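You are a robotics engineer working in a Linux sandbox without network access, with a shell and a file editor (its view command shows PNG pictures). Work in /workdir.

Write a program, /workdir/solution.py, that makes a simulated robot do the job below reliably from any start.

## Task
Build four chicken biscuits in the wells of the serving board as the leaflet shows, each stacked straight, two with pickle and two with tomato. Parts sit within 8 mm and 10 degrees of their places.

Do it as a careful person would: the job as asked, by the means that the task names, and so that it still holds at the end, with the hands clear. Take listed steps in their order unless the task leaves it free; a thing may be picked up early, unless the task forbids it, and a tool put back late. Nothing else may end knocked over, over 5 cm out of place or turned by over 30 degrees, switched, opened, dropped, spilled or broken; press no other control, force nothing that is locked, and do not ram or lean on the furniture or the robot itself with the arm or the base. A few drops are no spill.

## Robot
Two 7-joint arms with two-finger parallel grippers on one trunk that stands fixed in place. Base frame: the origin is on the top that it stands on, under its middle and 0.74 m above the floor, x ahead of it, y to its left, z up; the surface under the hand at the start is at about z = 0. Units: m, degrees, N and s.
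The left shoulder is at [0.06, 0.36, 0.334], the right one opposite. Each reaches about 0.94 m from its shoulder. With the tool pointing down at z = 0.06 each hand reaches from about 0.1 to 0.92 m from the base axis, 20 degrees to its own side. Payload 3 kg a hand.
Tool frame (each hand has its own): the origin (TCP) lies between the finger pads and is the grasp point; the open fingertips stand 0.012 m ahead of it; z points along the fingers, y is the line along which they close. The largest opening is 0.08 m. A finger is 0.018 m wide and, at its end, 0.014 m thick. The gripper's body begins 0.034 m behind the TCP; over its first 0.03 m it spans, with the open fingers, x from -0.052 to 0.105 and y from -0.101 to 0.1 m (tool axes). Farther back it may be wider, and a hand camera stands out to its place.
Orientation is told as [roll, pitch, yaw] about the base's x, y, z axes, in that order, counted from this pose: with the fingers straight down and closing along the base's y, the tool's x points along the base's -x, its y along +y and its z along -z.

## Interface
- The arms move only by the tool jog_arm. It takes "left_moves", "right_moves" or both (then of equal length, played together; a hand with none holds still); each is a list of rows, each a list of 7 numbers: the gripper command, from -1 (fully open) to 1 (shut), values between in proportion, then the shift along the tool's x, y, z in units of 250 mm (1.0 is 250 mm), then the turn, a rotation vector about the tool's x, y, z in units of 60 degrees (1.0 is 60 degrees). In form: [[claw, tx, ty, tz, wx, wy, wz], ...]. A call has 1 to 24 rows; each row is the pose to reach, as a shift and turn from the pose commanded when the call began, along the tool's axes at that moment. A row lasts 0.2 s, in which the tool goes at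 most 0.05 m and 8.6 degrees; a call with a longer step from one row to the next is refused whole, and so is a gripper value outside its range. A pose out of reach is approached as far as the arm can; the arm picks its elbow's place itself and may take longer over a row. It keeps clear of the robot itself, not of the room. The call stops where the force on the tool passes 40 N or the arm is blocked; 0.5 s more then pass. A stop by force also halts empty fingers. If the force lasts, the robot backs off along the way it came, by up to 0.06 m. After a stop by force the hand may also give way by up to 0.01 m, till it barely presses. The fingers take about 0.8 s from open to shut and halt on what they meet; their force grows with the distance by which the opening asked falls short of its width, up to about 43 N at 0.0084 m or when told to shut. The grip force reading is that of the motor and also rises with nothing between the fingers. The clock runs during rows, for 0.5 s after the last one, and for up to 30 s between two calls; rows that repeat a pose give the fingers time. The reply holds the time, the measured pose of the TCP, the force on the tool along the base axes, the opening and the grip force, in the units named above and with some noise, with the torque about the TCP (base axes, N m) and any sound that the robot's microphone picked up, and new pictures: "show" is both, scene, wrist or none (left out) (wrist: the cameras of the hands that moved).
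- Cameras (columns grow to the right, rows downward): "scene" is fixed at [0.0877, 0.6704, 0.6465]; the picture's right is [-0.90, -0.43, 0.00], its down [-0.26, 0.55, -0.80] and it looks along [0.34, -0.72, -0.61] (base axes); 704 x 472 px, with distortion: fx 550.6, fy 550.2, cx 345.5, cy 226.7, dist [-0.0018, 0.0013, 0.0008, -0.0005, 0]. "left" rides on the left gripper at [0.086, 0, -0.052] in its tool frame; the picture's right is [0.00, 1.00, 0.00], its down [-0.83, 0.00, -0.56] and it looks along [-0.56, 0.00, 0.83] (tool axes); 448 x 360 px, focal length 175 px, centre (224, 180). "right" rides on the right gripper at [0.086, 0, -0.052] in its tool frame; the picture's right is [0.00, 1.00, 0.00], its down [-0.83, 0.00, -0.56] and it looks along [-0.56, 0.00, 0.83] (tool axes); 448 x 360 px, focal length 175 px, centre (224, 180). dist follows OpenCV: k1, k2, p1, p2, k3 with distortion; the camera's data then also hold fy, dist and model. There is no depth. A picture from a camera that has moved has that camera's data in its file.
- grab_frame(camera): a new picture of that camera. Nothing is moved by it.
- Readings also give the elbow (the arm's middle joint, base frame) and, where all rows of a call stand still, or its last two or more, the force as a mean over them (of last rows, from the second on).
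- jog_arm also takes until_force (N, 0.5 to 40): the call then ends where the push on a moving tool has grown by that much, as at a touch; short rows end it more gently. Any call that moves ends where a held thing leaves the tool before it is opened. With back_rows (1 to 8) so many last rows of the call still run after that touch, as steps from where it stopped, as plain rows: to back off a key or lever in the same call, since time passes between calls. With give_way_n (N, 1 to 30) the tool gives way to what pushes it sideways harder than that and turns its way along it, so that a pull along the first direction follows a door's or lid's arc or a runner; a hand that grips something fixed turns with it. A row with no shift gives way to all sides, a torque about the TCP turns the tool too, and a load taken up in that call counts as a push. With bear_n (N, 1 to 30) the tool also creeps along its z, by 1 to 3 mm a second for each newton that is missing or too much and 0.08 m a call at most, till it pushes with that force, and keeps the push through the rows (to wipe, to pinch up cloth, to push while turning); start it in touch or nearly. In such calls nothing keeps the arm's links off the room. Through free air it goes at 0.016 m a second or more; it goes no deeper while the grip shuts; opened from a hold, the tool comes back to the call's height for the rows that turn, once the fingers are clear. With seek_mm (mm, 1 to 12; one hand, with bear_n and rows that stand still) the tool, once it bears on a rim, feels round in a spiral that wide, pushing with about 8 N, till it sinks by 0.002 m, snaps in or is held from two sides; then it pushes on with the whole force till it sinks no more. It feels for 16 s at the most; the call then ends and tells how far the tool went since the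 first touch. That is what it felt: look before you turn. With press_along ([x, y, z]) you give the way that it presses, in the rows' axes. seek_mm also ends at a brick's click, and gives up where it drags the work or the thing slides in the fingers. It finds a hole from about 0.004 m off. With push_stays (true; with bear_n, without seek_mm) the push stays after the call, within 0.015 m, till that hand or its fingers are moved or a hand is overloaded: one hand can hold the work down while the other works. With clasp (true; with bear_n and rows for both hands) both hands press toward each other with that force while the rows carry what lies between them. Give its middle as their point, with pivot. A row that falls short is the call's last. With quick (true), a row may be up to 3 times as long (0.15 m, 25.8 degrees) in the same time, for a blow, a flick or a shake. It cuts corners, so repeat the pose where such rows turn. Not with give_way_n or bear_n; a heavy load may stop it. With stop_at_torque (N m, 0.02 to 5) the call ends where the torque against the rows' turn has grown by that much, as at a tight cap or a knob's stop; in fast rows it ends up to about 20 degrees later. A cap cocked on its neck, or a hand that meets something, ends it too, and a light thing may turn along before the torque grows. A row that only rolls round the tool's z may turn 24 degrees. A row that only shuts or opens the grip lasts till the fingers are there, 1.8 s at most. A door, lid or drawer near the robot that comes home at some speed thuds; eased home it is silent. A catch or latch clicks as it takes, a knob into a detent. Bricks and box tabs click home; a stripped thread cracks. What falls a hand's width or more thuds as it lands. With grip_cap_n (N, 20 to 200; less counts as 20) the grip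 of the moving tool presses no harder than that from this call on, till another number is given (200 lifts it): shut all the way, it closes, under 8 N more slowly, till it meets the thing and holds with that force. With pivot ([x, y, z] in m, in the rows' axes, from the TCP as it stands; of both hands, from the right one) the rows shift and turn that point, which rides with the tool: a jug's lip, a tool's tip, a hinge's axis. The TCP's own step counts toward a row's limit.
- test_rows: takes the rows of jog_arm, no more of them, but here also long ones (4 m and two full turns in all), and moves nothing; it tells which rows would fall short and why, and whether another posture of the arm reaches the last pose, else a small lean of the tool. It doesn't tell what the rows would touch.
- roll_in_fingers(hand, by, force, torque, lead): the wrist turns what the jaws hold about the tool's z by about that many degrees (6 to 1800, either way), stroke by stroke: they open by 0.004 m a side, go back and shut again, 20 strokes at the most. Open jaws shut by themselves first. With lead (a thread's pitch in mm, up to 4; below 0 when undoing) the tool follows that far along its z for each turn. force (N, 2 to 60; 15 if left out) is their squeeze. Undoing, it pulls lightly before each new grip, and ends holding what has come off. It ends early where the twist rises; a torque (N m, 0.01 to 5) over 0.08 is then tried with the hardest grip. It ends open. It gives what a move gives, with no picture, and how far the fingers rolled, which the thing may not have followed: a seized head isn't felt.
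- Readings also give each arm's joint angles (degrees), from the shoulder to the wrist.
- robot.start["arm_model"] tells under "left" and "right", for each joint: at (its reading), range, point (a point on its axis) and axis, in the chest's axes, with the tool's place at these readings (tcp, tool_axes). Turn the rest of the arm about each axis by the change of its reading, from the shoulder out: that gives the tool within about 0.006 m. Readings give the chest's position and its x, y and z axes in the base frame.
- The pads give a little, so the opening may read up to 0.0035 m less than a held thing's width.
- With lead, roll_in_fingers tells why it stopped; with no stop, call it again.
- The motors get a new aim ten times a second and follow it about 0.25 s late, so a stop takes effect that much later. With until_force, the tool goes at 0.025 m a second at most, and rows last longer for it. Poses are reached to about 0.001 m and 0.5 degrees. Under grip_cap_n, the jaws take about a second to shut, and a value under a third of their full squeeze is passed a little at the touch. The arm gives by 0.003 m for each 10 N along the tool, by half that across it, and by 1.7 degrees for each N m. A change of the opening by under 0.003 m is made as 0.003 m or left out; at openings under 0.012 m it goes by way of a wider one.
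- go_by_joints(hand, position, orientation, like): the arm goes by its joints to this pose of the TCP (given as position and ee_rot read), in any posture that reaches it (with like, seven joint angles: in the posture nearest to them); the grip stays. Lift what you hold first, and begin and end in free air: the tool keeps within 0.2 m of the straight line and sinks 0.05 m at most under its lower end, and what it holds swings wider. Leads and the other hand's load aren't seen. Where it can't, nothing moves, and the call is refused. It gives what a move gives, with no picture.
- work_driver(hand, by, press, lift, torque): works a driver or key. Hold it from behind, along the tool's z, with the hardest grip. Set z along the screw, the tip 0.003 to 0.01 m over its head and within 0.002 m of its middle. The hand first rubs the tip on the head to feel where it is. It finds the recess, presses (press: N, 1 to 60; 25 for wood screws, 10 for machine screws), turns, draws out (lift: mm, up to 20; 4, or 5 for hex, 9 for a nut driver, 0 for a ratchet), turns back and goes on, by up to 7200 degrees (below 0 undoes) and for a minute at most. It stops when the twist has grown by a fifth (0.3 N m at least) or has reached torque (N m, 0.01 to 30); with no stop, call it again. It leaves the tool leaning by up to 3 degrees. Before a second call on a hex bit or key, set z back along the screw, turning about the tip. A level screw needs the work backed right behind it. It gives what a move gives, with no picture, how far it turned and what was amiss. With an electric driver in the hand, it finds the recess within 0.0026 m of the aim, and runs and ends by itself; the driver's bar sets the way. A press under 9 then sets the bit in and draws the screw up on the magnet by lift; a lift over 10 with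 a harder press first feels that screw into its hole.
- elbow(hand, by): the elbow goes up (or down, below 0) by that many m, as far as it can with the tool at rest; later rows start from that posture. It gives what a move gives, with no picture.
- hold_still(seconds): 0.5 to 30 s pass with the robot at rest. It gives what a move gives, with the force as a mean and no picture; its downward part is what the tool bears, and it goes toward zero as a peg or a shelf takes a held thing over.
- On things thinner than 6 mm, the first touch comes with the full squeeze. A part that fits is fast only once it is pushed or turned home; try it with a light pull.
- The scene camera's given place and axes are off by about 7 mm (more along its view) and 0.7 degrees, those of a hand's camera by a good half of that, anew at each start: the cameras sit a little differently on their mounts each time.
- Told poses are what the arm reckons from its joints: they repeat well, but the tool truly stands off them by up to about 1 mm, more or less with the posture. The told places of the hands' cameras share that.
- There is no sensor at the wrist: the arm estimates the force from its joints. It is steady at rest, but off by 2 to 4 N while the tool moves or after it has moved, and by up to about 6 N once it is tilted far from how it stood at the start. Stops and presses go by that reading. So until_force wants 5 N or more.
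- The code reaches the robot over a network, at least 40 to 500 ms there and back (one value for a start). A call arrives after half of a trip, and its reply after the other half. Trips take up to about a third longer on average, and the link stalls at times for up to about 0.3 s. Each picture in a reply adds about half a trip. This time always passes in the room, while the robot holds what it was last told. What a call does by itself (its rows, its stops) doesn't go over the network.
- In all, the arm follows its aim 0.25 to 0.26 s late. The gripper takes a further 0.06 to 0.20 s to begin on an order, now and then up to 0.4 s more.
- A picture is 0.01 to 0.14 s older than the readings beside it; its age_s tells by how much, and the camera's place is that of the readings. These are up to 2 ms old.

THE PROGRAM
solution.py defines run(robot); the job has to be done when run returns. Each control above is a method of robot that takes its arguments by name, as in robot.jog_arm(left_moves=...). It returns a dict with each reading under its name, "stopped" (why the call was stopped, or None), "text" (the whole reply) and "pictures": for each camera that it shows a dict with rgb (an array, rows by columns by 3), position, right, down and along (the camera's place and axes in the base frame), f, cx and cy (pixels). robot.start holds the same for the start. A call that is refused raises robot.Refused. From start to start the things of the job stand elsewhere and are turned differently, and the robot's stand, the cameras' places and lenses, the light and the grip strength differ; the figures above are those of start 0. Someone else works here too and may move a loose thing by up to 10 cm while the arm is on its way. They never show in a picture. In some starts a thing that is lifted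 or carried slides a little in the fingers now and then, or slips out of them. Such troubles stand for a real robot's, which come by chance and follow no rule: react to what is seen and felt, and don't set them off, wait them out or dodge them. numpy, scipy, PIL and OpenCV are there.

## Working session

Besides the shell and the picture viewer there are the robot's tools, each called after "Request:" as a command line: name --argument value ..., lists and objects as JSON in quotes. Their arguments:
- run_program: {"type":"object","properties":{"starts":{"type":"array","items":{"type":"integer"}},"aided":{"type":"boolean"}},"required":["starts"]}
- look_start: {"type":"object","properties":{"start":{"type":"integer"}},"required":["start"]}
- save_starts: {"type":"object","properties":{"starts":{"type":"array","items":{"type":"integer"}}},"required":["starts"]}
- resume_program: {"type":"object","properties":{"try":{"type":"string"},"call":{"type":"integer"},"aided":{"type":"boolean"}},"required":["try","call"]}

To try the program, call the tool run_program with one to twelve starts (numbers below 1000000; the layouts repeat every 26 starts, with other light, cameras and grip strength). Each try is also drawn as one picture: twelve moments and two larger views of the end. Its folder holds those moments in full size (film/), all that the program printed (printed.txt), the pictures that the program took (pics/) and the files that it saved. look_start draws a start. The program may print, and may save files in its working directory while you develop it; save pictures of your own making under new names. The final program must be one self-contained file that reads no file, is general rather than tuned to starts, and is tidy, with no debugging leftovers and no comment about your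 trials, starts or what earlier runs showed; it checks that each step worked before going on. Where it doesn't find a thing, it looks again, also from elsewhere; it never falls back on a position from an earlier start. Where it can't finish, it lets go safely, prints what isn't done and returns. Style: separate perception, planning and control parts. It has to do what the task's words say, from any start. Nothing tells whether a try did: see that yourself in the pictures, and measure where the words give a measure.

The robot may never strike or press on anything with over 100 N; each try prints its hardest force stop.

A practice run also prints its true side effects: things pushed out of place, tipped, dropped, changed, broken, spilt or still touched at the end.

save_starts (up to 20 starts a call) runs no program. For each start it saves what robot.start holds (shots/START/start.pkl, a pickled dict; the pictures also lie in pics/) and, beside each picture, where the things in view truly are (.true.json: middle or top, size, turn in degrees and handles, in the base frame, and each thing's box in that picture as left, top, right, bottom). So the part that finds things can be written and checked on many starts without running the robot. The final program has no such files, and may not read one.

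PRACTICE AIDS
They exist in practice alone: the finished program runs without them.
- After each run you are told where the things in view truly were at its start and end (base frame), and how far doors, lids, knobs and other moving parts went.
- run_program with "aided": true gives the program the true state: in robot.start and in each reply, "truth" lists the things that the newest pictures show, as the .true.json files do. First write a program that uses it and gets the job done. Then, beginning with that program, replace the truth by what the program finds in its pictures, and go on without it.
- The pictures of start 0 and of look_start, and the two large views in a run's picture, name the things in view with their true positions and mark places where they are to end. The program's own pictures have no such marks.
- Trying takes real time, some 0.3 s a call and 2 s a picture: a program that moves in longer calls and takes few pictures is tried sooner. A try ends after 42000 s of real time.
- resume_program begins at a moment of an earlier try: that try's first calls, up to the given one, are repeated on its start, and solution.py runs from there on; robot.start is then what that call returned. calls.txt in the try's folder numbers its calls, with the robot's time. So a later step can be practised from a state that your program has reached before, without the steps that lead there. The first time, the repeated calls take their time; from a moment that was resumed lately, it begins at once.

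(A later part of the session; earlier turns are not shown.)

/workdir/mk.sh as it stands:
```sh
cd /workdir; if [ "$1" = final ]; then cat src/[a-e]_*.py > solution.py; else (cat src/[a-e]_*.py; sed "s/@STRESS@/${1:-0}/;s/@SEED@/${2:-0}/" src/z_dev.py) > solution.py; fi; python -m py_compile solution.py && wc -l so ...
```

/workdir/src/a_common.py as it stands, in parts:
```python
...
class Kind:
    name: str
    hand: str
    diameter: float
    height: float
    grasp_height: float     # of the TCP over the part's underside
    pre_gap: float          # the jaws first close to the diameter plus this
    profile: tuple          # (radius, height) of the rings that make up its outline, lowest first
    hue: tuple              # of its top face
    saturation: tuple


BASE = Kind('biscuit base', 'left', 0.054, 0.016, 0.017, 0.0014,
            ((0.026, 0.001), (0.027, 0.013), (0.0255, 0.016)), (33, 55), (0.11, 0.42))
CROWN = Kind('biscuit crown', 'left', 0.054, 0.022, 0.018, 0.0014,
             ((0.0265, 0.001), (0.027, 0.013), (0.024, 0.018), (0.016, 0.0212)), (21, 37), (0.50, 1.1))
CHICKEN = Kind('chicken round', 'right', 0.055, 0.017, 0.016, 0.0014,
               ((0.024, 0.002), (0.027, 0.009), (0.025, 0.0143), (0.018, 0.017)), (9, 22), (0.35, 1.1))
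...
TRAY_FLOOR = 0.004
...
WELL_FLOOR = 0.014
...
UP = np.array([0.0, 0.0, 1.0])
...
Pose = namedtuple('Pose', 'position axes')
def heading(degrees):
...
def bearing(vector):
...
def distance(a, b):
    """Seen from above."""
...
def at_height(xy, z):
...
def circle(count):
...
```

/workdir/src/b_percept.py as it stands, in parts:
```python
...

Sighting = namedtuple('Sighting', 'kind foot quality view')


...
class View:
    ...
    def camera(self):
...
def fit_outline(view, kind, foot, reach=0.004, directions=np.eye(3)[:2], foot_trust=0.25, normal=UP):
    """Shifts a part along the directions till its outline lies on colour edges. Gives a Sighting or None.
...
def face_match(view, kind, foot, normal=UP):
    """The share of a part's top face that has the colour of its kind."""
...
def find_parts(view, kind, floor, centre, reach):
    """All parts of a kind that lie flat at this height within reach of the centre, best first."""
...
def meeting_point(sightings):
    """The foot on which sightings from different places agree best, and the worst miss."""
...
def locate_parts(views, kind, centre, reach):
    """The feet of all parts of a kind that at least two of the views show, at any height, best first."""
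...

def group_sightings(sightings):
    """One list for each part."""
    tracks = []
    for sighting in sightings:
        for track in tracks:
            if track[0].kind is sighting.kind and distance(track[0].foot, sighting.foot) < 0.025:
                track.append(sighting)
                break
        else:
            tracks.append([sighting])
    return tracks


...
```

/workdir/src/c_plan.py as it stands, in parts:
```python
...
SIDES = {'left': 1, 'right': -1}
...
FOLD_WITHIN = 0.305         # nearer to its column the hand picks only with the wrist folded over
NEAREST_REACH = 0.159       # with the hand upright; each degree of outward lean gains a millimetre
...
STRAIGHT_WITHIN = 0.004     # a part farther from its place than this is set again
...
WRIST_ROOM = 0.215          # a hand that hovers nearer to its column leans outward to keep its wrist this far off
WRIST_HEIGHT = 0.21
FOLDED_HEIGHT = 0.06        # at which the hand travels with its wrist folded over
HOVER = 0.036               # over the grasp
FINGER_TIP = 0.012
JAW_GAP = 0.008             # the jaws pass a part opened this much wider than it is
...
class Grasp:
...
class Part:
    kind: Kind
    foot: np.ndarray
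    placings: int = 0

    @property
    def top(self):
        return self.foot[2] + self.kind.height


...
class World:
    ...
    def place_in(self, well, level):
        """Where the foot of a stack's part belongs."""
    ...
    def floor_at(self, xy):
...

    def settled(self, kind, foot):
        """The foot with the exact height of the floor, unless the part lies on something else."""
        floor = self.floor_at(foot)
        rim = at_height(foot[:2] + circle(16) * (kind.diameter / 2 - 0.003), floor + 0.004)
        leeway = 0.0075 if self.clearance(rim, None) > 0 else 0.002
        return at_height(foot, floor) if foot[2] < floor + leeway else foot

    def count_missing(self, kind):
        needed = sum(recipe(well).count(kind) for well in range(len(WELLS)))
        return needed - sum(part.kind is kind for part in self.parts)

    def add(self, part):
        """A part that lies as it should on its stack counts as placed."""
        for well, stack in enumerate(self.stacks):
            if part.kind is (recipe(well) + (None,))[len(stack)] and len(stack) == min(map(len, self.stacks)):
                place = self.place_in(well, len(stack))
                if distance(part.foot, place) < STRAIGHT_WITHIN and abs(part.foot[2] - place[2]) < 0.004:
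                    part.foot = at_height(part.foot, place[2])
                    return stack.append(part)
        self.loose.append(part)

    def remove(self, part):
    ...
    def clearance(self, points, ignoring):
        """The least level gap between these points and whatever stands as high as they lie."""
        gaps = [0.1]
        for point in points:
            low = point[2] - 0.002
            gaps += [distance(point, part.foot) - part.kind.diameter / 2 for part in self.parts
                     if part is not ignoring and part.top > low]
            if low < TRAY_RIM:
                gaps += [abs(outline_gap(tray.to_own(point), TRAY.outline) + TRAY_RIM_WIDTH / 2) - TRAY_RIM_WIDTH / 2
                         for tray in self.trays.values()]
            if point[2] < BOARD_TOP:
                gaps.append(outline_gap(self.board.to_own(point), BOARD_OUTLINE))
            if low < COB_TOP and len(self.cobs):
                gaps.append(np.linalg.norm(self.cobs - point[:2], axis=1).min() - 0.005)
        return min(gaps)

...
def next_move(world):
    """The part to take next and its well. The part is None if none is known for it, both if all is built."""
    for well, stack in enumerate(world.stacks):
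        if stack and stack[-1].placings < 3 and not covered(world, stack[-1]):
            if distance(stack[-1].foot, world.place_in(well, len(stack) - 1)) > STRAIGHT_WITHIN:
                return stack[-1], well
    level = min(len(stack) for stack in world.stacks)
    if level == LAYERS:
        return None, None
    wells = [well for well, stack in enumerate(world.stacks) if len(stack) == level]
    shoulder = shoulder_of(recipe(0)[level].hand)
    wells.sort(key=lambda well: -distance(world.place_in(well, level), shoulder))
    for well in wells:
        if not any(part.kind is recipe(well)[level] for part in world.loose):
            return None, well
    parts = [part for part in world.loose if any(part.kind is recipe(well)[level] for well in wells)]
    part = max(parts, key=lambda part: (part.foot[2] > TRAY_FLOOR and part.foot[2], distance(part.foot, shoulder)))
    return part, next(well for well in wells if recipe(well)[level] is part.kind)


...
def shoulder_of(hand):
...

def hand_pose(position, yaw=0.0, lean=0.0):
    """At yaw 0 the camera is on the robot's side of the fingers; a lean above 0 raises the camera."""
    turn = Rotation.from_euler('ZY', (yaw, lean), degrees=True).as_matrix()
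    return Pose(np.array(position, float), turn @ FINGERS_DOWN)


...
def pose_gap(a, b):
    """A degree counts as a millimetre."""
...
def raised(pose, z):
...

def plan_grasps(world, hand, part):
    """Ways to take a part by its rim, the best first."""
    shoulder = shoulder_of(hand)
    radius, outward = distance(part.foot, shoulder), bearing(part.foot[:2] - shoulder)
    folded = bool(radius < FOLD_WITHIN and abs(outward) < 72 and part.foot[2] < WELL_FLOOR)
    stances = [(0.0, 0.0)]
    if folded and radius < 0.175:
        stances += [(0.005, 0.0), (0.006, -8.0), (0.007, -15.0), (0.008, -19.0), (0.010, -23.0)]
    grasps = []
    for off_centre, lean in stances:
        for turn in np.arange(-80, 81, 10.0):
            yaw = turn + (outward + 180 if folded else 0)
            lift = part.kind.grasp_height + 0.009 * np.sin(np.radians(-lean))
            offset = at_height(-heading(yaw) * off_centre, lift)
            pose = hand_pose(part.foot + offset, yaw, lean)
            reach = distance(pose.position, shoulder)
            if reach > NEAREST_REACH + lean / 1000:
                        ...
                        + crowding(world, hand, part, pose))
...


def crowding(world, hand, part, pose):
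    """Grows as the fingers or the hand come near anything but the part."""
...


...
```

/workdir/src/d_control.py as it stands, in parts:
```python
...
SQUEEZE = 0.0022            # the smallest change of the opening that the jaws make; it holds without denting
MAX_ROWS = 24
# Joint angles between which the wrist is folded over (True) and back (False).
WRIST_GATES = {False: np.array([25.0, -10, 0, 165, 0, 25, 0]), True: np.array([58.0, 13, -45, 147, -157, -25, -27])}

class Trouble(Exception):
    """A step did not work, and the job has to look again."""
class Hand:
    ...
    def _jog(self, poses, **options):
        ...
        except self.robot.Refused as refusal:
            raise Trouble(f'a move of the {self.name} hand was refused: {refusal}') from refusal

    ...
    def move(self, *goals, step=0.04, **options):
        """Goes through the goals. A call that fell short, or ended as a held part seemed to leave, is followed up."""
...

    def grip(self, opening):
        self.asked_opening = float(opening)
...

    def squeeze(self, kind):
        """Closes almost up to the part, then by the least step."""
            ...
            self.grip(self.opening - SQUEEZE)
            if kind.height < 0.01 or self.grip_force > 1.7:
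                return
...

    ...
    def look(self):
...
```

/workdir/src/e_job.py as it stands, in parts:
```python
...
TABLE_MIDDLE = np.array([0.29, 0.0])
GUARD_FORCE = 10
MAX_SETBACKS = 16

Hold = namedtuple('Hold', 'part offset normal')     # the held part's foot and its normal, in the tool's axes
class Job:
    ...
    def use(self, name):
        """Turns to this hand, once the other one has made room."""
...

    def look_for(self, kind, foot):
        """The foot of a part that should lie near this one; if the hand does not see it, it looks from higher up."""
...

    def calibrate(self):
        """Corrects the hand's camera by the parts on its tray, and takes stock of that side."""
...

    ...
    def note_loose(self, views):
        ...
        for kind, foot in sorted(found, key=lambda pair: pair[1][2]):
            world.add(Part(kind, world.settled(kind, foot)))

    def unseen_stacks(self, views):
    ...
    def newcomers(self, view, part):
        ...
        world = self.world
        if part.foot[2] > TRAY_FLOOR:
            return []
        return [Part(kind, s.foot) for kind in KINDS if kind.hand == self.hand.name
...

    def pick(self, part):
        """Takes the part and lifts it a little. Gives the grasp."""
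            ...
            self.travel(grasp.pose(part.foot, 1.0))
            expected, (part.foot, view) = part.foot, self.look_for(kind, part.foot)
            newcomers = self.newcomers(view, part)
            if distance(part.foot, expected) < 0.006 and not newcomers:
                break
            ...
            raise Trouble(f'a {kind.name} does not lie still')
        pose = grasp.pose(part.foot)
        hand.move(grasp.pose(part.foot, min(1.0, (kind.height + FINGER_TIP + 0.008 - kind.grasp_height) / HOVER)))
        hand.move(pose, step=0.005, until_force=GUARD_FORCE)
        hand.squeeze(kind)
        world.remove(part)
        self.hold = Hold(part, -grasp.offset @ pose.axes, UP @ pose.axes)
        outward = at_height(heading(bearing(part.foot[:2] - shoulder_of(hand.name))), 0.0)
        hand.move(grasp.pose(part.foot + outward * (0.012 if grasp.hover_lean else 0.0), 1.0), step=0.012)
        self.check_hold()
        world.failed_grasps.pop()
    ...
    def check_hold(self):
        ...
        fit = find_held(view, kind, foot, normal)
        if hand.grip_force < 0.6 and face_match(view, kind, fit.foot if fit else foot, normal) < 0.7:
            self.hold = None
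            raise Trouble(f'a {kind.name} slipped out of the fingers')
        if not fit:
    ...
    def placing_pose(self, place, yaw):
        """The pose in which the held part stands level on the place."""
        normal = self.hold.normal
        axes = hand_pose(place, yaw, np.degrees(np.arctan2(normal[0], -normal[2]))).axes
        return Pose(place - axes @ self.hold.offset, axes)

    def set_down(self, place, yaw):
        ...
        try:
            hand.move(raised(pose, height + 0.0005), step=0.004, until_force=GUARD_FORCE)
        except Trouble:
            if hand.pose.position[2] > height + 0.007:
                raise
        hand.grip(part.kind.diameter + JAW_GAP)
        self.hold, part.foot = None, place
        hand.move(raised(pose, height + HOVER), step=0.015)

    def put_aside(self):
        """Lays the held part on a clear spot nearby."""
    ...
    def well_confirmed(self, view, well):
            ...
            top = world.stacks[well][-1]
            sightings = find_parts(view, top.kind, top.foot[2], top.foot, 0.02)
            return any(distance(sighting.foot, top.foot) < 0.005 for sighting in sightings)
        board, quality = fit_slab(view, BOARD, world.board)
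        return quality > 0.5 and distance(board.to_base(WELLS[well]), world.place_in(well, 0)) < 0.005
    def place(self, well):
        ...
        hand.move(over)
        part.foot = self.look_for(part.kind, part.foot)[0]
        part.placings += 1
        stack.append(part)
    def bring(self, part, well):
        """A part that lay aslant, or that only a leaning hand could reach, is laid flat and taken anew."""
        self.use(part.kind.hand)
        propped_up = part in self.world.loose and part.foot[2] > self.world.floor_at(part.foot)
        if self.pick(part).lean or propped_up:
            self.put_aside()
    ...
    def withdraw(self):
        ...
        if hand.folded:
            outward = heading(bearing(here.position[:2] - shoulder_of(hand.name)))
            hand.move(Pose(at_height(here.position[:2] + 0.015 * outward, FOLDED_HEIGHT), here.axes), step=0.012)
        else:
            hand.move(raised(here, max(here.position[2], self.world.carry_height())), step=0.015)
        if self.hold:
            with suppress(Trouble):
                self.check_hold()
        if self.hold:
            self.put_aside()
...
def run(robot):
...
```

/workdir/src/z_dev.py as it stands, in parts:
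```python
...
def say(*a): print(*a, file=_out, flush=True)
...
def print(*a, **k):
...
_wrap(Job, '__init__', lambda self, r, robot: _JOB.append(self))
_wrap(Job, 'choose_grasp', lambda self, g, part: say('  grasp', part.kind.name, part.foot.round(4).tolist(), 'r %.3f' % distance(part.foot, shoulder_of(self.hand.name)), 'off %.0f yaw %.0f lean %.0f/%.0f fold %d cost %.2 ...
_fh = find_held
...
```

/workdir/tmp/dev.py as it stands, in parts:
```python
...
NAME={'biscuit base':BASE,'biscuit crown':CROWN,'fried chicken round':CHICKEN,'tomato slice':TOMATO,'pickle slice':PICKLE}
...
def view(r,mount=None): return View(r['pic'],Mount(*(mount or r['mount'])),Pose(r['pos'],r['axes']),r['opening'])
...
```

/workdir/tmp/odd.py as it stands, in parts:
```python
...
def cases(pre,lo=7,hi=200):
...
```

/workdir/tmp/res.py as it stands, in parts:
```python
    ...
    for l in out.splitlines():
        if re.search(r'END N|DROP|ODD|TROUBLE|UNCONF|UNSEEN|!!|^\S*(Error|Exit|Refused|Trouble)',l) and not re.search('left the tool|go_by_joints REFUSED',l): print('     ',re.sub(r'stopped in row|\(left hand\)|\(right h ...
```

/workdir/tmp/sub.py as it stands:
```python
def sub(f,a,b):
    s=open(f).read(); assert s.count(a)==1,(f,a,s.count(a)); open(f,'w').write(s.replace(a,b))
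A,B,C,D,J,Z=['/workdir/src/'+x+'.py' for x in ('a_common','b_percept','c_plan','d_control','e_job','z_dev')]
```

View /workdir/tmp/a.png

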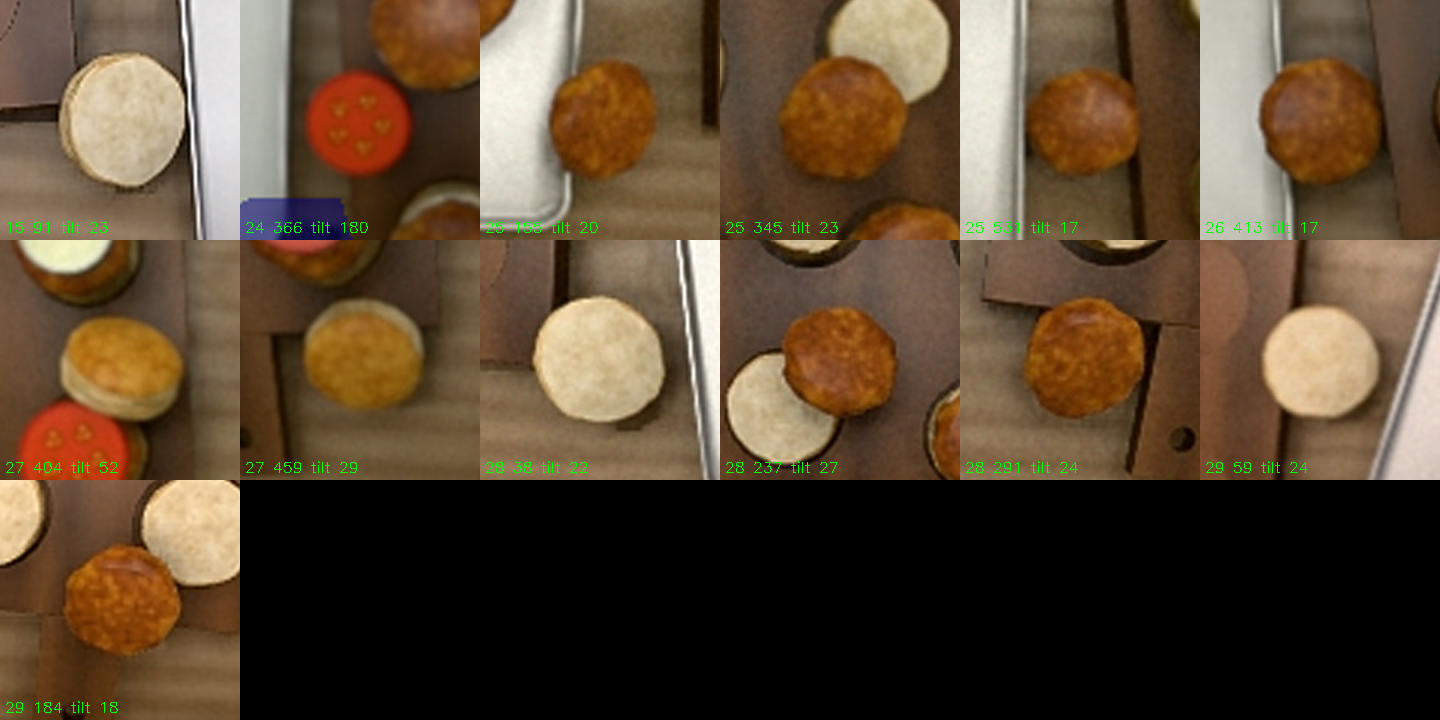

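```bash
cd /workdir && cat > tmp/t3.py <<'E'
__name__='x'
exec(open('/workdir/tmp/odd.py').read())
def slants(tilts):
    return [UP]+[at_height(way*np.sin(np.radians(t)),np.cos(np.radians(t))) for t in tilts for way in circle(8 if t<15 else 12)]
def meet(fits,lift):
    cameras=np.array([s.view.camera.position for s in fits]); rays=np.array([s.foot+lift for s in fits])-cameras
    rays/=np.linalg.norm(rays,axis=1,keepdims=True); across=np.eye(3)-rays[:,:,None]*rays[:,None,:]
    return np.linalg.lstsq(across.sum(axis=0),np.einsum('nij,nj->i',across,cameras),rcond=None)[0]
def fit_slant(views,kind,foot):
    middle=foot+UP*kind.height/2; rated=[]
    views=sorted(views,key=lambda v:distance(v.camera.position,foot))[:5]
    for n in slants((12,24,36,50)):
        m=middle
        for reach in (0.006,0.001):
            fits=[f for f in (fit_outline(v,kind,m-n*kind.height/2,reach,normal=n,foot_trust=FT) for v in views) if f]
            good=[f for f in fits if f.quality>0.4]
            if len(good)<2: break
            m=meet(good,n*kind.height/2)
        else: rated.append((sum(f.quality for f in fits),m,n))
    rated.sort(key=lambda x:-x[0]); return rated
for FT in (0.25,0.6):
  print('FT',FT)
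  for d,g,t in cases(['030_start15','031'],hi=100):
    k=NAME[t['name']]; V=[view(r) for r in g]; c=np.array(t['centre'])
    F=[f for f in locate_parts(V,k,c[:2],0.04) if distance(f,c)<0.02]
    if not F: print(d,t['tilt'],'not found'); continue
    t0=time.time(); r=fit_slant(V,k,F[0]); q,m,n=r[0]
    flat=[x[0] for x in r if x[2][2]>0.999]
    print(d[-2:],g[0]['n'],k.name[-7:],'tilt',t['tilt'],'level err',((F[0]+UP*k.height/2-c)*1000).round(0),'fit err',((m-c)*1000).round(0),[('%.0f@%.0f %.2f'%(np.degrees(np.arccos(x[2][2])),bearing(x[2]),x[0])) for x in r[:3]],'flat',np.round(flat,2),'%.1fs'%(time.time()-t0))
E
python tmp/t3.py
```

```text
FT 0.25
15 91 it base tilt 23 level err [-1. -2. -2.] fit err [-0.  0. -0.] ['24@60 4.56', '24@90 4.37', '12@45 4.33'] flat [4.13] 0.8s
25 155 n round tilt 20 level err [-0. -2. -2.] fit err [-1.  0.  1.] ['24@90 3.25', '24@60 3.21', '12@90 3.06'] flat [2.78] 0.7s
25 345 n round tilt 23 level err [-1.  0. -5.] fit err [-0. -1.  0.] ['24@-30 4.30', '36@-60 3.97', '24@-60 3.93'] flat [2.9] 0.8s
25 531 n round tilt 17 level err [0. 1. 2.] fit err [-1. -1.  2.] ['24@-120 4.23', '12@-135 4.11', '12@-90 4.07'] flat [3.54] 0.8s
26 413 n round tilt 17 level err [ 1. -1.  1.] fit err [0. 0. 1.] ['12@90 4.31', '12@135 4.24', '12@45 4.23'] flat [4.16] 0.8s
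27 404 t crown tilt 52 level err [  6.  -3. -11.] fit err [ 0.  1. -1.] ['50@150 4.31', '36@150 3.55', '24@150 3.36'] flat [2.53] 0.8s
27 459 t crown tilt 29 level err [-3.  1. -3.] fit err [-1.  1. -2.] ['24@0 3.81', '36@0 3.67', '24@30 3.49'] flat [3.19] 0.7s
28 38 it base tilt 22 level err [-1. -2. -0.] fit err [-0.  0.  5.] ['24@-150 4.17', '36@-150 4.01', '24@-120 3.96'] flat [3.49] 0.7s
28 237 n round tilt 27 level err [ 1. -2. -2.] fit err [-1. -1. -0.] ['24@150 4.40', '24@120 4.21', '36@150 4.07'] flat [3.33] 0.8s
28 291 n round tilt 24 level err [-2.  1. -0.] fit err [-1.  0.  1.] ['24@0 3.59', '24@-30 3.57', '12@0 3.33'] flat [2.65] 0.7s
29 59 it base tilt 24 level err [-0. -2. -1.] fit err [ 0. -0. -0.] ['24@90 4.79', '12@90 4.48', '24@60 4.26'] flat [4.18] 0.8s
29 184 n round tilt 18 level err [-0.  0. -3.] fit err [-1.  0. -0.] ['12@-45 3.51', '24@-30 3.36', '12@0 3.28'] flat [2.55] 0.7s
FT 0.6
15 91 it base tilt 23 level err [-1. -2. -2.] fit err [-0.  0. -0.] ['24@60 4.47', '24@90 4.28', '12@0 4.16'] flat [4.05] 0.8s
25 155 n round tilt 20 level err [-0. -2. -2.] fit err [-1.  0.  1.] ['24@90 3.26', '24@60 3.19', '12@90 3.03'] flat [2.8] 0.7s
25 345 n round tilt 23 level err [-1.  0. -5.] fit err [-0. -1.  0.] ['24@-30 4.27', '24@0 4.03', '36@-60 3.97'] flat [2.96] 0.8s
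25 531 n round tilt 17 level err [0. 1. 2.] fit err [-1. -1.  2.] ['24@-120 4.21', '12@-135 4.08', '12@-90 4.06'] flat [3.54] 0.8s
26 413 n round tilt 17 level err [ 1. -1.  1.] fit err [0. 0. 1.] ['12@90 4.25', '12@135 4.21', '12@45 4.20'] flat [4.11] 0.8s
27 404 t crown tilt 52 level err [  6.  -3. -11.] fit err [ 0.  1. -1.] ['50@150 4.10', '36@150 3.28', '36@180 3.03'] flat [2.38] 0.8s
27 459 t crown tilt 29 level err [-3.  1. -3.] fit err [-1.  1. -2.] ['24@0 3.74', '36@0 3.58', '24@30 3.39'] flat [2.93] 0.7s
28 38 it base tilt 22 level err [-1. -2. -0.] fit err [-0.  0.  5.] ['24@-150 4.22', '36@180 4.18', '24@-120 3.99'] flat [3.19] 0.7s
28 237 n round tilt 27 level err [ 1. -2. -2.] fit err [-1. -1.  0.] ['24@150 4.34', '24@120 4.20', '36@150 3.92'] flat [3.3] 0.8s
28 291 n round tilt 24 level err [-2.  1. -0.] fit err [-1.  0.  1.] ['24@0 3.57', '24@-30 3.56', '12@0 3.28'] flat [2.64] 0.7s
29 59 it base tilt 24 level err [-0. -2. -1.] fit err [ 0. -0. -0.] ['24@90 4.75', '12@90 4.28', '24@60 4.23'] flat [3.93] 0.8s
29 184 n round tilt 18 level err [-0.  0. -3.] fit err [-1.  0.  0.] ['12@-45 3.46', '12@0 3.28', '24@-30 3.26'] flat [2.6] 0.7s
```

```bash
cd /workdir && python - <<'E'
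exec(open('/workdir/tmp/sub.py').read())
sub(A,'''    saturation: tuple

''','''    saturation: tuple

    @property
    def thin(self):
        """The grip force does not tell whether such a part is held."""
        return self.height < 0.01

''')
sub(B,'''
Sighting = namedtuple''','''SLANTS = [UP] + [at_height(way * np.sin(tilt), np.cos(tilt))
                 for tilt in np.radians([13, 24, 36, 50, 65, 80]) for way in circle(12)]

Sighting = namedtuple''')
sub(B,'''def group_sightings(''','''def fit_slant(views, kind, foot):
    """The foot and the normal of a part that may lie aslant on something."""
    views = sorted(views, key=lambda view: distance(view.camera.position, foot))[:5]
    rated = [(0.0, foot, UP)]
    for normal in SLANTS:
        guess = foot + (UP - normal) * kind.height / 2
        for reach in (0.006, 0.001):
            fits = [fit for fit in (fit_outline(view, kind, guess, reach, normal=normal) for view in views)
                    if fit and fit.quality > 0.4]
            if len(fits) < 2:
                break
            guess = meeting_point(fits)[0]
        else:
            rated.append((sum(fit.quality for fit in fits), guess, normal))
    return max(rated, key=lambda entry: entry[0])[1:]


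def refind(view, kind, foot, normal=UP):
    """The foot of a part that should lie near this one, or None. One view only confirms a part that lies aslant."""
    if normal[2] < 1:
        fit = fit_outline(view, kind, foot, normal=normal)
        return foot if fit and fit.quality > 0.45 and face_match(view, kind, fit.foot, normal) > 0.4 else None
    sightings = find_parts(view, kind, foot[2], foot, 0.02)
    return sightings[0].foot if sightings else None


def group_sightings(''')
sub(C,'''    foot: np.ndarray
    placings: int = 0

    @property
    def top(self):
        return self.foot[2] + self.kind.height
''','''    foot: np.ndarray        # the middle of its underside
    normal: np.ndarray = field(default_factory=UP.copy)
    placings: int = 0

    @property
    def slant(self):
        """The sine of its tilt."""
        return float(np.hypot(*self.normal[:2]))

    @property
    def middle(self):
        return self.foot + self.normal * self.kind.height / 2

    @property
    def top(self):
        return self.foot[2] + self.kind.height * self.normal[2] + self.slant * self.kind.diameter / 2
''')
s=open(C).read(); i=s.index("    def settled("); j=s.index("    def count_missing(")
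s=s[:i]+'''    def lies_free(self, kind, foot):
        """Whether a part lies on the floor, with nothing under its rim that could prop it up."""
        floor = self.floor_at(foot)
        rim = at_height(foot[:2] + circle(16) * (kind.diameter / 2 - 0.003), floor + 0.004)
        return abs(foot[2] - floor) < 0.0075 and self.clearance(rim, None) > 0.001

    def propped_up(self, part):
        return part in self.loose and (part.slant > 0 or part.foot[2] > self.floor_at(part.foot))

    def lying_at(self, well):
        """The loose parts that are in the way of this well, the highest first."""
        near = [part for part in self.loose if distance(part.middle, self.place_in(well, 0)) < 0.058]
        return sorted(near, key=lambda part: -part.top)

'''+s[j:]
i=s.index("def plan_grasps("); j=s.index("def crowding(")
s=s[:i]+'''def stances(part, cramped):
    """How far the TCP may stand off the part's middle and over its usual height, and how the hand may lean."""
    if part.slant:
        return [(off_centre, rise, 0.0) for off_centre, rise in product((0.0, -0.004, 0.004), (0.0, 0.003, 0.006))]
    near_column = [(0.005, 0.0, 0.0), (0.006, 0.0012, -8.0), (0.007, 0.0023, -15.0), (0.008, 0.003, -19.0),
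                   (0.010, 0.0035, LEAN_LIMITS[0])]
    return [(0.0, 0.0, 0.0)] + (near_column if cramped else [])


def plan_grasps(world, hand, part):
    """Ways to take a part by its rim, the best first."""
    shoulder, kind = shoulder_of(hand), part.kind
    radius, outward = distance(part.foot, shoulder), bearing(part.foot[:2] - shoulder)
    folded = bool(radius < FOLD_WITHIN and abs(outward) < 72 and part.foot[2] < WELL_FLOOR)
    usual = part.middle - part.foot + UP * (kind.grasp_height - kind.height / 2)
    grasps = []
    for (off_centre, rise, lean), turn in product(stances(part, folded and radius < 0.175), range(-80, 81, 10)):
        yaw = turn + (outward + 180 if folded else 0)
        offset = usual + at_height(-heading(yaw) * off_centre, rise)
        pose = hand_pose(part.foot + offset, yaw, lean)
        reach = distance(pose.position, shoulder)
        if reach > NEAREST_REACH + lean / 1000:
            hover_lean = min(lean, -np.degrees(max(0.0, WRIST_ROOM - reach) / WRIST_HEIGHT))
            elbow_bend = max(0, turn * SIDES[hand]) / 60 if hover_lean else 0.0
            skew = (pose.axes[:, 1] @ part.normal / 0.2) ** 2
            failures = sum(pose_gap(pose, failed) < 0.014 for failed in world.failed_grasps)
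            cost = (abs(turn) / 90 + abs(off_centre) * 100 + rise * 200 - lean / 4 + elbow_bend + skew + 3 * failures
                    + crowding(world, hand, part, pose))
            grasps.append(Grasp(offset, yaw, lean, hover_lean, folded, cost))
    return sorted(grasps, key=lambda grasp: grasp.cost)


'''+s[j:]
open(C,'w').write(s)
sub(C,"FOLDED_HEIGHT = 0.06 ","LEAN_LIMITS = (-23.0, 30.0)  # beyond them the hand's body comes too near the table\nFOLDED_HEIGHT = 0.06 ")
sub(C,"distance(point, part.foot) - part.kind.diameter / 2 for part","distance(point, part.middle) - part.kind.diameter / 2 for part")
sub(C,"if distance(part.foot, place) < STRAIGHT_WITHIN and abs(part.foot[2] - place[2]) < 0.004:","if np.linalg.norm(part.foot - place) < STRAIGHT_WITHIN and not part.slant:")
sub(C,"key=lambda part: (part.foot[2] > TRAY_FLOOR and part.foot[2], distance(part.foot, shoulder)))","key=lambda part: (max(part.foot[2], TRAY_FLOOR), distance(part.foot, shoulder)))")
sub(D,"            if kind.height < 0.01 or self.grip_force > 1.7:","            if kind.thin or self.grip_force > 1.7:")
sub(D,"MAX_ROWS = 24\n","MAX_ROWS = 24\nGUARD_FORCE = 10\n")
sub(J,"GUARD_FORCE = 10\n","")
sub(D,'''    def grip(self, opening):''','''    def lower(self, pose):
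        """Goes gently down to the pose, or stays just over what it meets shortly before. Gives the pose reached."""
        try:
            self.move(pose, step=0.0045, until_force=GUARD_FORCE)
        except Trouble:
            if not 0 < self.pose.position[2] - pose.position[2] < 0.007:
                raise
            pose = raised(self.pose, self.pose.position[2] + 0.0015)
            self.move(pose)
        return pose

    def grip(self, opening):''')
s=open(J).read(); i=s.index("    def look_for("); j=s.index("    def calibrate(")
s=s[:i]+'''    def look_for(self, part):
        """Notes where exactly the part is; if the hand does not see it, it looks from higher up. Gives the view."""
        hand, kind = self.hand, part.kind
        view = hand.look()
        foot = refind(view, kind, part.foot, part.normal)
        if foot is None:
            start = hand.pose
            hand.move(Pose(start.position + 0.04 * outward_from(hand.name, start.position) + 0.025 * UP, start.axes))
            foot = refind(hand.look(), kind, part.foot, part.normal)
            hand.move(start)
        if foot is None:
            raise Trouble(f'a {kind.name} is not where it should be')
        part.foot = foot
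        return view

'''+s[j:]
open(J,'w').write(s)
sub(C,'''def hand_pose(''','''def outward_from(hand, point):
    """The level direction from the arm's column to the point."""
    return at_height(heading(bearing(point[:2] - shoulder_of(hand))), 0.0)


def hand_pose(''')
sub(J,"            world.add(Part(kind, world.settled(kind, foot)))\n","""            free = world.lies_free(kind, foot)
            part = Part(kind, foot) if free else Part(kind, *fit_slant(views, kind, foot))
            if free or (not part.slant and part.foot[2] < world.floor_at(part.foot) + 0.003):
                part.foot = at_height(part.foot, world.floor_at(part.foot))
            world.add(part)
""")
sub(J,"        if part.foot[2] > TRAY_FLOOR:\n            return []","        if part.slant or part.foot[2] > TRAY_FLOOR:\n            return []")
sub(J,"""            expected, (part.foot, view) = part.foot, self.look_for(kind, part.foot)
            newcomers = self.newcomers(view, part)
""","""            expected = part.foot
            newcomers = self.newcomers(self.look_for(part), part)
""")
sub(J,"""        pose = grasp.pose(part.foot)
        hand.move(grasp.pose(part.foot, min(1.0, (kind.height + FINGER_TIP + 0.008 - kind.grasp_height) / HOVER)))
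        hand.move(pose, step=0.005, until_force=GUARD_FORCE)
        hand.squeeze(kind)
        world.remove(part)
        self.hold = Hold(part, -grasp.offset @ pose.axes, UP @ pose.axes)
        outward = at_height(heading(bearing(part.foot[:2] - shoulder_of(hand.name))), 0.0)
        hand.move(grasp.pose(part.foot + outward * (0.012 if grasp.hover_lean else 0.0), 1.0), step=0.012)
""","""        tips_over_part = part.top + FINGER_TIP + 0.008 - grasp.pose(part.foot).position[2]
        hand.move(grasp.pose(part.foot, min(1.0, tips_over_part / HOVER)))
        pose = hand.lower(grasp.pose(part.foot))
        hand.squeeze(kind)
        world.remove(part)
        self.hold = Hold(part, (part.foot - pose.position) @ pose.axes, part.normal @ pose.axes)
        away = outward_from(hand.name, part.foot) * (0.012 if grasp.hover_lean else 0.0)
        hand.move(grasp.pose(part.foot + away, 1.0), step=0.012)
""")
sub(J,"""        if hand.grip_force < 0.6 and face_match(view, kind, fit.foot if fit else foot, normal) < 0.7:
""","""        seen = kind.thin and face_match(view, kind, fit.foot if fit else foot, normal) > 0.7
        if hand.grip_force < 0.6 and not seen:
""")
sub(J,'''        """The pose in which the held part stands level on the place."""
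        normal = self.hold.normal
        axes = hand_pose(place, yaw, np.degrees(np.arctan2(normal[0], -normal[2]))).axes
        return Pose(place - axes @ self.hold.offset, axes)
''','''        """The pose in which the held part stands on the place, as level as the hand can hold it."""
        part, offset, normal = self.hold
        axes = hand_pose(place, yaw, np.clip(np.degrees(np.arctan2(normal[0], -normal[2])), *LEAN_LIMITS)).axes
        low_edge = np.hypot(*(axes @ normal)[:2]) * part.kind.diameter / 2
        return Pose(place - axes @ offset + UP * (low_edge + 0.0005), axes)
''')
sub(J,"""        try:
            hand.move(raised(pose, height + 0.0005), step=0.004, until_force=GUARD_FORCE)
        except Trouble:
            if hand.pose.position[2] > height + 0.007:
                raise
        hand.grip(part.kind.diameter + JAW_GAP)
        self.hold, part.foot = None, place
""","""        hand.lower(pose)
        hand.grip(part.kind.diameter + JAW_GAP)
        self.hold, part.foot, part.normal = None, place, UP
""")
sub(J,"        part.foot = self.look_for(part.kind, part.foot)[0]\n","        self.look_for(part)\n")
sub(J,"""        self.use(part.kind.hand)
        propped_up = part in self.world.loose and part.foot[2] > self.world.floor_at(part.foot)
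""","""        for other in self.world.lying_at(well):
            if other is not part:
                self.use(other.kind.hand)
                self.pick(other)
                self.put_aside()
        self.use(part.kind.hand)
        propped_up = self.world.propped_up(part)
""")
sub(J,"""            outward = heading(bearing(here.position[:2] - shoulder_of(hand.name)))
            hand.move(Pose(at_height(here.position[:2] + 0.015 * outward, FOLDED_HEIGHT), here.axes), step=0.012)
""","""            away = here.position + 0.015 * outward_from(hand.name, here.position)
            hand.move(Pose(at_height(away, FOLDED_HEIGHT), here.axes), step=0.012)
""")
sub(J,"""            with suppress(Trouble):
                hand.move(raised(hand.pose, kind.grasp_height), step=0.005, until_force=GUARD_FORCE)
""","""            with suppress(Trouble):
                hand.lower(raised(hand.pose, kind.grasp_height))
""")
sub(J,"""            sightings = find_parts(view, top.kind, top.foot[2], top.foot, 0.02)
            return any(distance(sighting.foot, top.foot) < 0.005 for sighting in sightings)
""","""            foot = refind(view, top.kind, top.foot)
            return foot is not None and distance(foot, top.foot) < 0.005
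""")
sub(Z,"say('  grasp', part.kind.name, part.foot.round(4).tolist(),","say('  grasp', part.kind.name, part.foot.round(4).tolist(), 'SLANT %.0f@%.0f dz %.0f' % (np.degrees(np.arcsin(part.slant)), bearing(part.normal), 1000 * g.offset[2]) if part.slant else '',")
E
cat > tmp/st.py <<'E'
"""compact stress summary"""
import sys,glob,re,collections,subprocess
for l in subprocess.run(['python','/workdir/tmp/res.py']+sys.argv[1:],capture_output=True,text=True).stdout.splitlines():
    if 'slipped out' in l or 'DROP' in l or ('TROUBLE' in l and 'hand was' in l): continue
    l=re.sub(r'biscuit |fried |_jog<|the force on the tool changed by as much as was asked','',l); l=re.sub(r' +',' ',l)[:150]
    if l!=globals().get('last'): print(l)
    last=l
for f in [f for p in sys.argv[1:] for f in sorted(glob.glob(f'/workdir/runs/{p}*/out.txt'))]: print(open(f).read().count('DROP'),end=' ')
E
sed -i "s/END N|DROP/END N|SLANT|DROP/" tmp/res.py; sh mk.sh 0.03; awk 'length>120{print FILENAME": "FNR}' src/[a-e]*.py
```

```text
1474 solution.py
```

Request:
run_program --starts '[27,30,31,32,33,34]' --aided true

```text
start 27: the program ran to its end; ended at 740 s after 533 calls; force stops 0; side effects: none; picture: runs/032_start27/film.png
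truly, at the start (base frame, m): serving board middle [0.325, 0.038, 0.009], turned -87.0 degrees; biscuit base middle [0.233, 0.246, 0.012], turned -88.0 degrees; fried chicken round middle [0.206, -0.148, 0.013], turned -59.0 degrees; pickle slice middle [0.207, -0.248, 0.008], turned -28.0 degrees; biscuit crown middle [0.229, 0.346, 0.015], turned 5.0 degrees; biscuit base middle [0.303, 0.249, 0.012], turned -21.0 degrees; fried chicken round middle [0.276, -0.148, 0.013], turned 8.0 degrees; tomato slice middle [0.277, -0.248, 0.008], turned 39.0 degrees; biscuit crown middle [0.299, 0.349, 0.015], turned 72.0 degrees; biscuit base middle [0.373, 0.252, 0.012], turned 46.0 degrees; fried chicken round middle [0.346, -0.148, 0.013], turned 75.0 degrees; tomato slice middle [0.347, -0.248, 0.008], turned 106.0 degrees; biscuit crown middle [0.369, 0.352, 0.015], turned 139.0 degrees; biscuit base middle [0.443, 0.255, 0.012], turned 113.0 degrees; fried chicken round middle [0.416, -0.147, 0.013], turned 142.0 degrees; pickle slice middle [0.417, -0.247, 0.008], turned 173.0 degrees
truly, at the end (base frame, m): serving board middle [0.325, 0.038, 0.009], turned -87.0 degrees; biscuit base middle [0.239, 0.085, 0.022], turned 116.0 degrees; fried chicken round middle [0.244, -0.016, 0.038], turned 86.0 degrees; biscuit crown middle [0.239, 0.083, 0.066], turned -149.0 degrees; biscuit base middle [0.34, 0.09, 0.022], turned -166.0 degrees; fried chicken round middle [0.344, -0.01, 0.038], turned 144.0 degrees; biscuit crown middle [0.337, 0.089, 0.066], turned -86.0 degrees; biscuit base middle [0.245, -0.015, 0.022], turned 77.0 degrees; fried chicken round middle [0.238, 0.085, 0.038], turned 115.0 degrees; biscuit crown middle [0.244, -0.017, 0.066], turned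 -168.0 degrees; biscuit base middle [0.345, -0.011, 0.022], turned 113.0 degrees; fried chicken round middle [0.339, 0.089, 0.038], turned 142.0 degrees; biscuit crown middle [0.342, -0.011, 0.066], turned -153.0 degrees; corn cob middle [0.417, -0.366, 0.038], turned 110.0 degrees; corn cob middle [0.417, -0.432, 0.038], turned 150.0 degrees; corn cob middle [0.335, -0.364, 0.038], turned 30.0 degrees

start 30: the program ran to its end; ended at 1359 s after 1003 calls; force stops 0; side effects: none; picture: runs/032_start30/film.png
truly, at the start (base frame, m): serving board middle [0.322, 0.045, 0.009], turned -91.0 degrees; biscuit base middle [0.206, 0.297, 0.012], turned -92.0 degrees; fried chicken round middle [0.237, -0.138, 0.013], turned -57.0 degrees; pickle slice middle [0.241, -0.238, 0.008], turned -26.0 degrees; biscuit crown middle [0.209, 0.397, 0.015], turned 1.0 degrees; biscuit base middle [0.276, 0.295, 0.012], turned -25.0 degrees; fried chicken round middle [0.307, -0.135, 0.013], turned 10.0 degrees; tomato slice middle [0.311, -0.235, 0.008], turned 41.0 degrees; biscuit crown middle [0.279, 0.395, 0.015], turned 68.0 degrees; biscuit base middle [0.346, 0.293, 0.012], turned 42.0 degrees; fried chicken round middle [0.377, -0.133, 0.013], turned 77.0 degrees; tomato slice middle [0.381, -0.233, 0.008], turned 108.0 degrees; biscuit crown middle [0.349, 0.393, 0.015], turned 135.0 degrees; biscuit base middle [0.416, 0.29, 0.012], turned 109.0 degrees; fried chicken round middle [0.447, -0.131, 0.013], turned 144.0 degrees; pickle slice middle [0.45, -0.231, 0.008], turned 175.0 degrees
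truly, at the end (base frame, m): serving board middle [0.322, 0.045, 0.009], turned -91.0 degrees; biscuit base middle [0.238, 0.096, 0.022], turned 122.0 degrees; fried chicken round middle [0.236, -0.003, 0.038], turned 31.0 degrees; biscuit crown middle [0.338, 0.095, 0.066], turned 132.0 degrees; biscuit base middle [0.339, 0.094, 0.022], turned 94.0 degrees; fried chicken round middle [0.336, -0.006, 0.038], turned -40.0 degrees; biscuit crown middle [0.237, -0.004, 0.066], turned -150.0 degrees; biscuit base middle [0.237, -0.003, 0.022], turned -92.0 degrees; fried chicken round middle [0.239, 0.096, 0.039], turned 36.0 degrees; biscuit crown middle [0.337, -0.006, 0.066], turned -80.0 degrees; biscuit base middle [0.337, -0.007, 0.022], turned 79.0 degrees; fried chicken round middle [0.338, 0.095, 0.038], turned 144.0 degrees; pickle slice middle [0.238, 0.096, 0.051], turned 174.0 degrees; biscuit crown middle [0.447, 0.089, 0.011], turned -138.0 degrees; corn cob middle [0.417, -0.364, 0.038], turned 110.0 degrees; corn cob middle [0.417, -0.432, 0.038], turned 150.0 degrees

start 31: the program ran to its end; ended at 1444 s after 842 calls; force stops 0; side effects: none; picture: runs/032_start31/film.png
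truly, at the start (base frame, m): serving board middle [0.282, 0.069, 0.009], turned -92.0 degrees; biscuit base middle [0.19, 0.298, 0.012], turned -93.0 degrees; fried chicken round middle [0.15, -0.129, 0.013], turned -62.0 degrees; pickle slice middle [0.145, -0.229, 0.008], turned -31.0 degrees; biscuit crown middle [0.195, 0.398, 0.015], turned 0.0 degrees; biscuit base middle [0.26, 0.295, 0.012], turned -26.0 degrees; fried chicken round middle [0.22, -0.133, 0.013], turned 5.0 degrees; tomato slice middle [0.215, -0.233, 0.008], turned 36.0 degrees; biscuit crown middle [0.265, 0.395, 0.015], turned 67.0 degrees; biscuit base middle [0.33, 0.291, 0.012], turned 41.0 degrees; fried chicken round middle [0.29, -0.137, 0.013], turned 72.0 degrees; tomato slice middle [0.285, -0.236, 0.008], turned 103.0 degrees; biscuit crown middle [0.335, 0.391, 0.015], turned 134.0 degrees; biscuit base middle [0.4, 0.287, 0.012], turned 108.0 degrees; fried chicken round middle [0.36, -0.14, 0.013], turned 139.0 degrees; pickle slice middle [0.355, -0.24, 0.008], turned 170.0 degrees
truly, at the end (base frame, m): serving board middle [0.282, 0.069, 0.009], turned -92.0 degrees; biscuit base middle [0.201, 0.121, 0.022], turned 78.0 degrees; fried chicken round middle [0.197, 0.023, 0.038], turned 164.0 degrees; biscuit crown middle [0.2, 0.122, 0.066], turned 148.0 degrees; biscuit base middle [0.301, 0.118, 0.022], turned -168.0 degrees; fried chicken round middle [0.296, 0.018, 0.038], turned 165.0 degrees; biscuit crown middle [0.3, 0.118, 0.066], turned -160.0 degrees; biscuit base middle [0.196, 0.022, 0.022], turned -139.0 degrees; fried chicken round middle [0.2, 0.122, 0.038], turned 77.0 degrees; tomato slice middle [0.3, 0.119, 0.051], turned -163.0 degrees; biscuit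 crown middle [0.196, 0.022, 0.066], turned -14.0 degrees; biscuit base middle [0.296, 0.019, 0.022], turned 79.0 degrees; fried chicken round middle [0.3, 0.119, 0.038], turned 109.0 degrees; biscuit crown middle [0.295, 0.018, 0.066], turned -129.0 degrees; corn cob middle [0.417, -0.364, 0.038], turned 110.0 degrees; corn cob middle [0.417, -0.432, 0.038], turned 150.0 degrees

start 32: the program ran to its end; ended at 1377 s after 849 calls; force stops 0; side effects: none; picture: runs/032_start32/film.png
truly, at the start (base frame, m): serving board middle [0.359, 0.001, 0.009], turned -88.0 degrees; biscuit base middle [0.2, 0.24, 0.012], turned -91.0 degrees; fried chicken round middle [0.23, -0.188, 0.013], turned -57.0 degrees; pickle slice middle [0.234, -0.288, 0.008], turned -26.0 degrees; biscuit crown middle [0.202, 0.34, 0.015], turned 2.0 degrees; biscuit base middle [0.27, 0.239, 0.012], turned -24.0 degrees; fried chicken round middle [0.3, -0.185, 0.013], turned 10.0 degrees; tomato slice middle [0.304, -0.285, 0.008], turned 41.0 degrees; biscuit crown middle [0.272, 0.339, 0.015], turned 69.0 degrees; biscuit base middle [0.34, 0.237, 0.012], turned 43.0 degrees; fried chicken round middle [0.37, -0.183, 0.013], turned 77.0 degrees; tomato slice middle [0.374, -0.283, 0.008], turned 108.0 degrees; biscuit crown middle [0.342, 0.337, 0.015], turned 136.0 degrees; biscuit base middle [0.41, 0.236, 0.012], turned 110.0 degrees; fried chicken round middle [0.44, -0.181, 0.013], turned 144.0 degrees; pickle slice middle [0.444, -0.281, 0.008], turned 175.0 degrees
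truly, at the end (base frame, m): serving board middle [0.359, 0.001, 0.009], turned -88.0 degrees; biscuit base middle [0.273, 0.047, 0.022], turned 120.0 degrees; fried chicken round middle [0.276, -0.052, 0.038], turned 88.0 degrees; biscuit crown middle [0.274, 0.047, 0.066], turned -134.0 degrees; biscuit base middle [0.373, 0.051, 0.022], turned -164.0 degrees; fried chicken round middle [0.376, -0.049, 0.038], turned 124.0 degrees; biscuit crown middle [0.371, 0.051, 0.066], turned -79.0 degrees; biscuit base middle [0.278, -0.054, 0.022], turned 83.0 degrees; fried chicken round middle [0.272, 0.048, 0.038], turned 45.0 degrees; biscuit crown middle [0.277, -0.053, 0.066], turned -9.0 degrees; biscuit base middle [0.375, -0.05, 0.022], turned 79.0 degrees; fried chicken round middle [0.371, 0.051, 0.038], turned 136.0 degrees; biscuit crown middle [0.376, -0.05, 0.066], turned 150.0 degrees; corn cob middle [0.417, -0.414, 0.038], turned 110.0 degrees; corn cob middle [0.335, -0.414, 0.038], turned 30.0 degrees; corn cob middle [0.417, -0.482, 0.038], turned 150.0 degrees

start 33: the program ran to its end; ended at 892 s after 645 calls; force stops 0; side effects: none; picture: runs/032_start33/film.png
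truly, at the start (base frame, m): serving board middle [0.319, -0.03, 0.009], turned -92.0 degrees; biscuit base middle [0.22, 0.153, 0.012], turned -92.0 degrees; fried chicken round middle [0.216, -0.24, 0.013], turned -53.0 degrees; pickle slice middle [0.227, -0.339, 0.008], turned -22.0 degrees; biscuit crown middle [0.223, 0.253, 0.015], turned 1.0 degrees; biscuit base middle [0.29, 0.151, 0.012], turned -25.0 degrees; fried chicken round middle [0.285, -0.232, 0.013], turned 14.0 degrees; tomato slice middle [0.297, -0.332, 0.008], turned 45.0 degrees; biscuit crown middle [0.293, 0.251, 0.015], turned 68.0 degrees; biscuit base middle [0.36, 0.149, 0.012], turned 42.0 degrees; fried chicken round middle [0.355, -0.224, 0.013], turned 81.0 degrees; tomato slice middle [0.366, -0.324, 0.008], turned 112.0 degrees; biscuit crown middle [0.363, 0.249, 0.015], turned 135.0 degrees; biscuit base middle [0.43, 0.147, 0.012], turned 109.0 degrees; fried chicken round middle [0.425, -0.217, 0.013], turned 148.0 degrees; pickle slice middle [0.436, -0.316, 0.008], turned 179.0 degrees
truly, at the end (base frame, m): serving board middle [0.319, -0.03, 0.009], turned -92.0 degrees; biscuit base middle [0.237, 0.022, 0.022], turned 121.0 degrees; fried chicken round middle [0.233, -0.077, 0.038], turned 109.0 degrees; pickle slice middle [0.333, -0.081, 0.051], turned 119.0 degrees; biscuit crown middle [0.238, 0.022, 0.066], turned -145.0 degrees; biscuit base middle [0.337, 0.018, 0.022], turned 16.0 degrees; fried chicken round middle [0.33, -0.081, 0.038], turned 146.0 degrees; tomato slice middle [0.232, -0.077, 0.051], turned -154.0 degrees; biscuit crown middle [0.337, 0.019, 0.066], turned -67.0 degrees; biscuit base middle [0.233, -0.079, 0.022], turned 81.0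 degrees; fried chicken round middle [0.235, 0.023, 0.038], turned 111.0 degrees; tomato slice middle [0.336, 0.019, 0.051], turned 132.0 degrees; biscuit crown middle [0.233, -0.077, 0.066], turned 96.0 degrees; biscuit base middle [0.333, -0.082, 0.022], turned 109.0 degrees; fried chicken round middle [0.337, 0.019, 0.038], turned -160.0 degrees; pickle slice middle [0.237, 0.022, 0.051], turned 179.0 degrees

start 34: the program ran to its end; ended at 944 s after 793 calls; force stops 0; side effects: none; picture: runs/032_start34/film.png
truly, at the start (base frame, m): serving board middle [0.312, 0.069, 0.009], turned -92.0 degrees; biscuit base middle [0.211, 0.259, 0.012], turned -81.0 degrees; fried chicken round middle [0.24, -0.142, 0.013], turned -54.0 degrees; pickle slice middle [0.248, -0.242, 0.008], turned -23.0 degrees; biscuit crown middle [0.195, 0.358, 0.015], turned 12.0 degrees; biscuit base middle [0.28, 0.271, 0.012], turned -14.0 degrees; fried chicken round middle [0.31, -0.136, 0.013], turned 13.0 degrees; tomato slice middle [0.318, -0.236, 0.008], turned 44.0 degrees; biscuit crown middle [0.264, 0.37, 0.015], turned 79.0 degrees; biscuit base middle [0.349, 0.282, 0.012], turned 53.0 degrees; fried chicken round middle [0.379, -0.131, 0.013], turned 80.0 degrees; tomato slice middle [0.387, -0.23, 0.008], turned 111.0 degrees; biscuit crown middle [0.333, 0.381, 0.015], turned 146.0 degrees; biscuit base middle [0.418, 0.294, 0.012], turned 120.0 degrees; fried chicken round middle [0.449, -0.125, 0.013], turned 147.0 degrees; pickle slice middle [0.457, -0.225, 0.008], turned 178.0 degrees
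truly, at the end (base frame, m): serving board middle [0.312, 0.069, 0.009], turned -92.0 degrees; biscuit base middle [0.231, 0.123, 0.022], turned 113.0 degrees; fried chicken round middle [0.225, 0.021, 0.038], turned 85.0 degrees; pickle slice middle [0.325, 0.018, 0.051], turned 114.0 degrees; biscuit crown middle [0.329, 0.118, 0.066], turned -157.0 degrees; biscuit base middle [0.332, 0.118, 0.022], turned -169.0 degrees; fried chicken round middle [0.326, 0.019, 0.038], turned -69.0 degrees; tomato slice middle [0.226, 0.022, 0.051], turned 136.0 degrees; biscuit crown middle [0.228, 0.022, 0.066], turned -74.0 degrees; biscuit base middle [0.228, 0.022, 0.022], turned 55.0 degrees; fried chicken round middle [0.231, 0.122, 0.039], turned 120.0 degrees; tomato slice middle [0.33, 0.117, 0.051], turned 131.0 degrees; biscuit crown middle [0.259, 0.061, 0.034], turned -85.0 degrees; biscuit base middle [0.325, 0.018, 0.022], turned 143.0 degrees; fried chicken round middle [0.33, 0.119, 0.038], turned 147.0 degrees; pickle slice middle [0.23, 0.122, 0.051], turned 177.0 degrees
```

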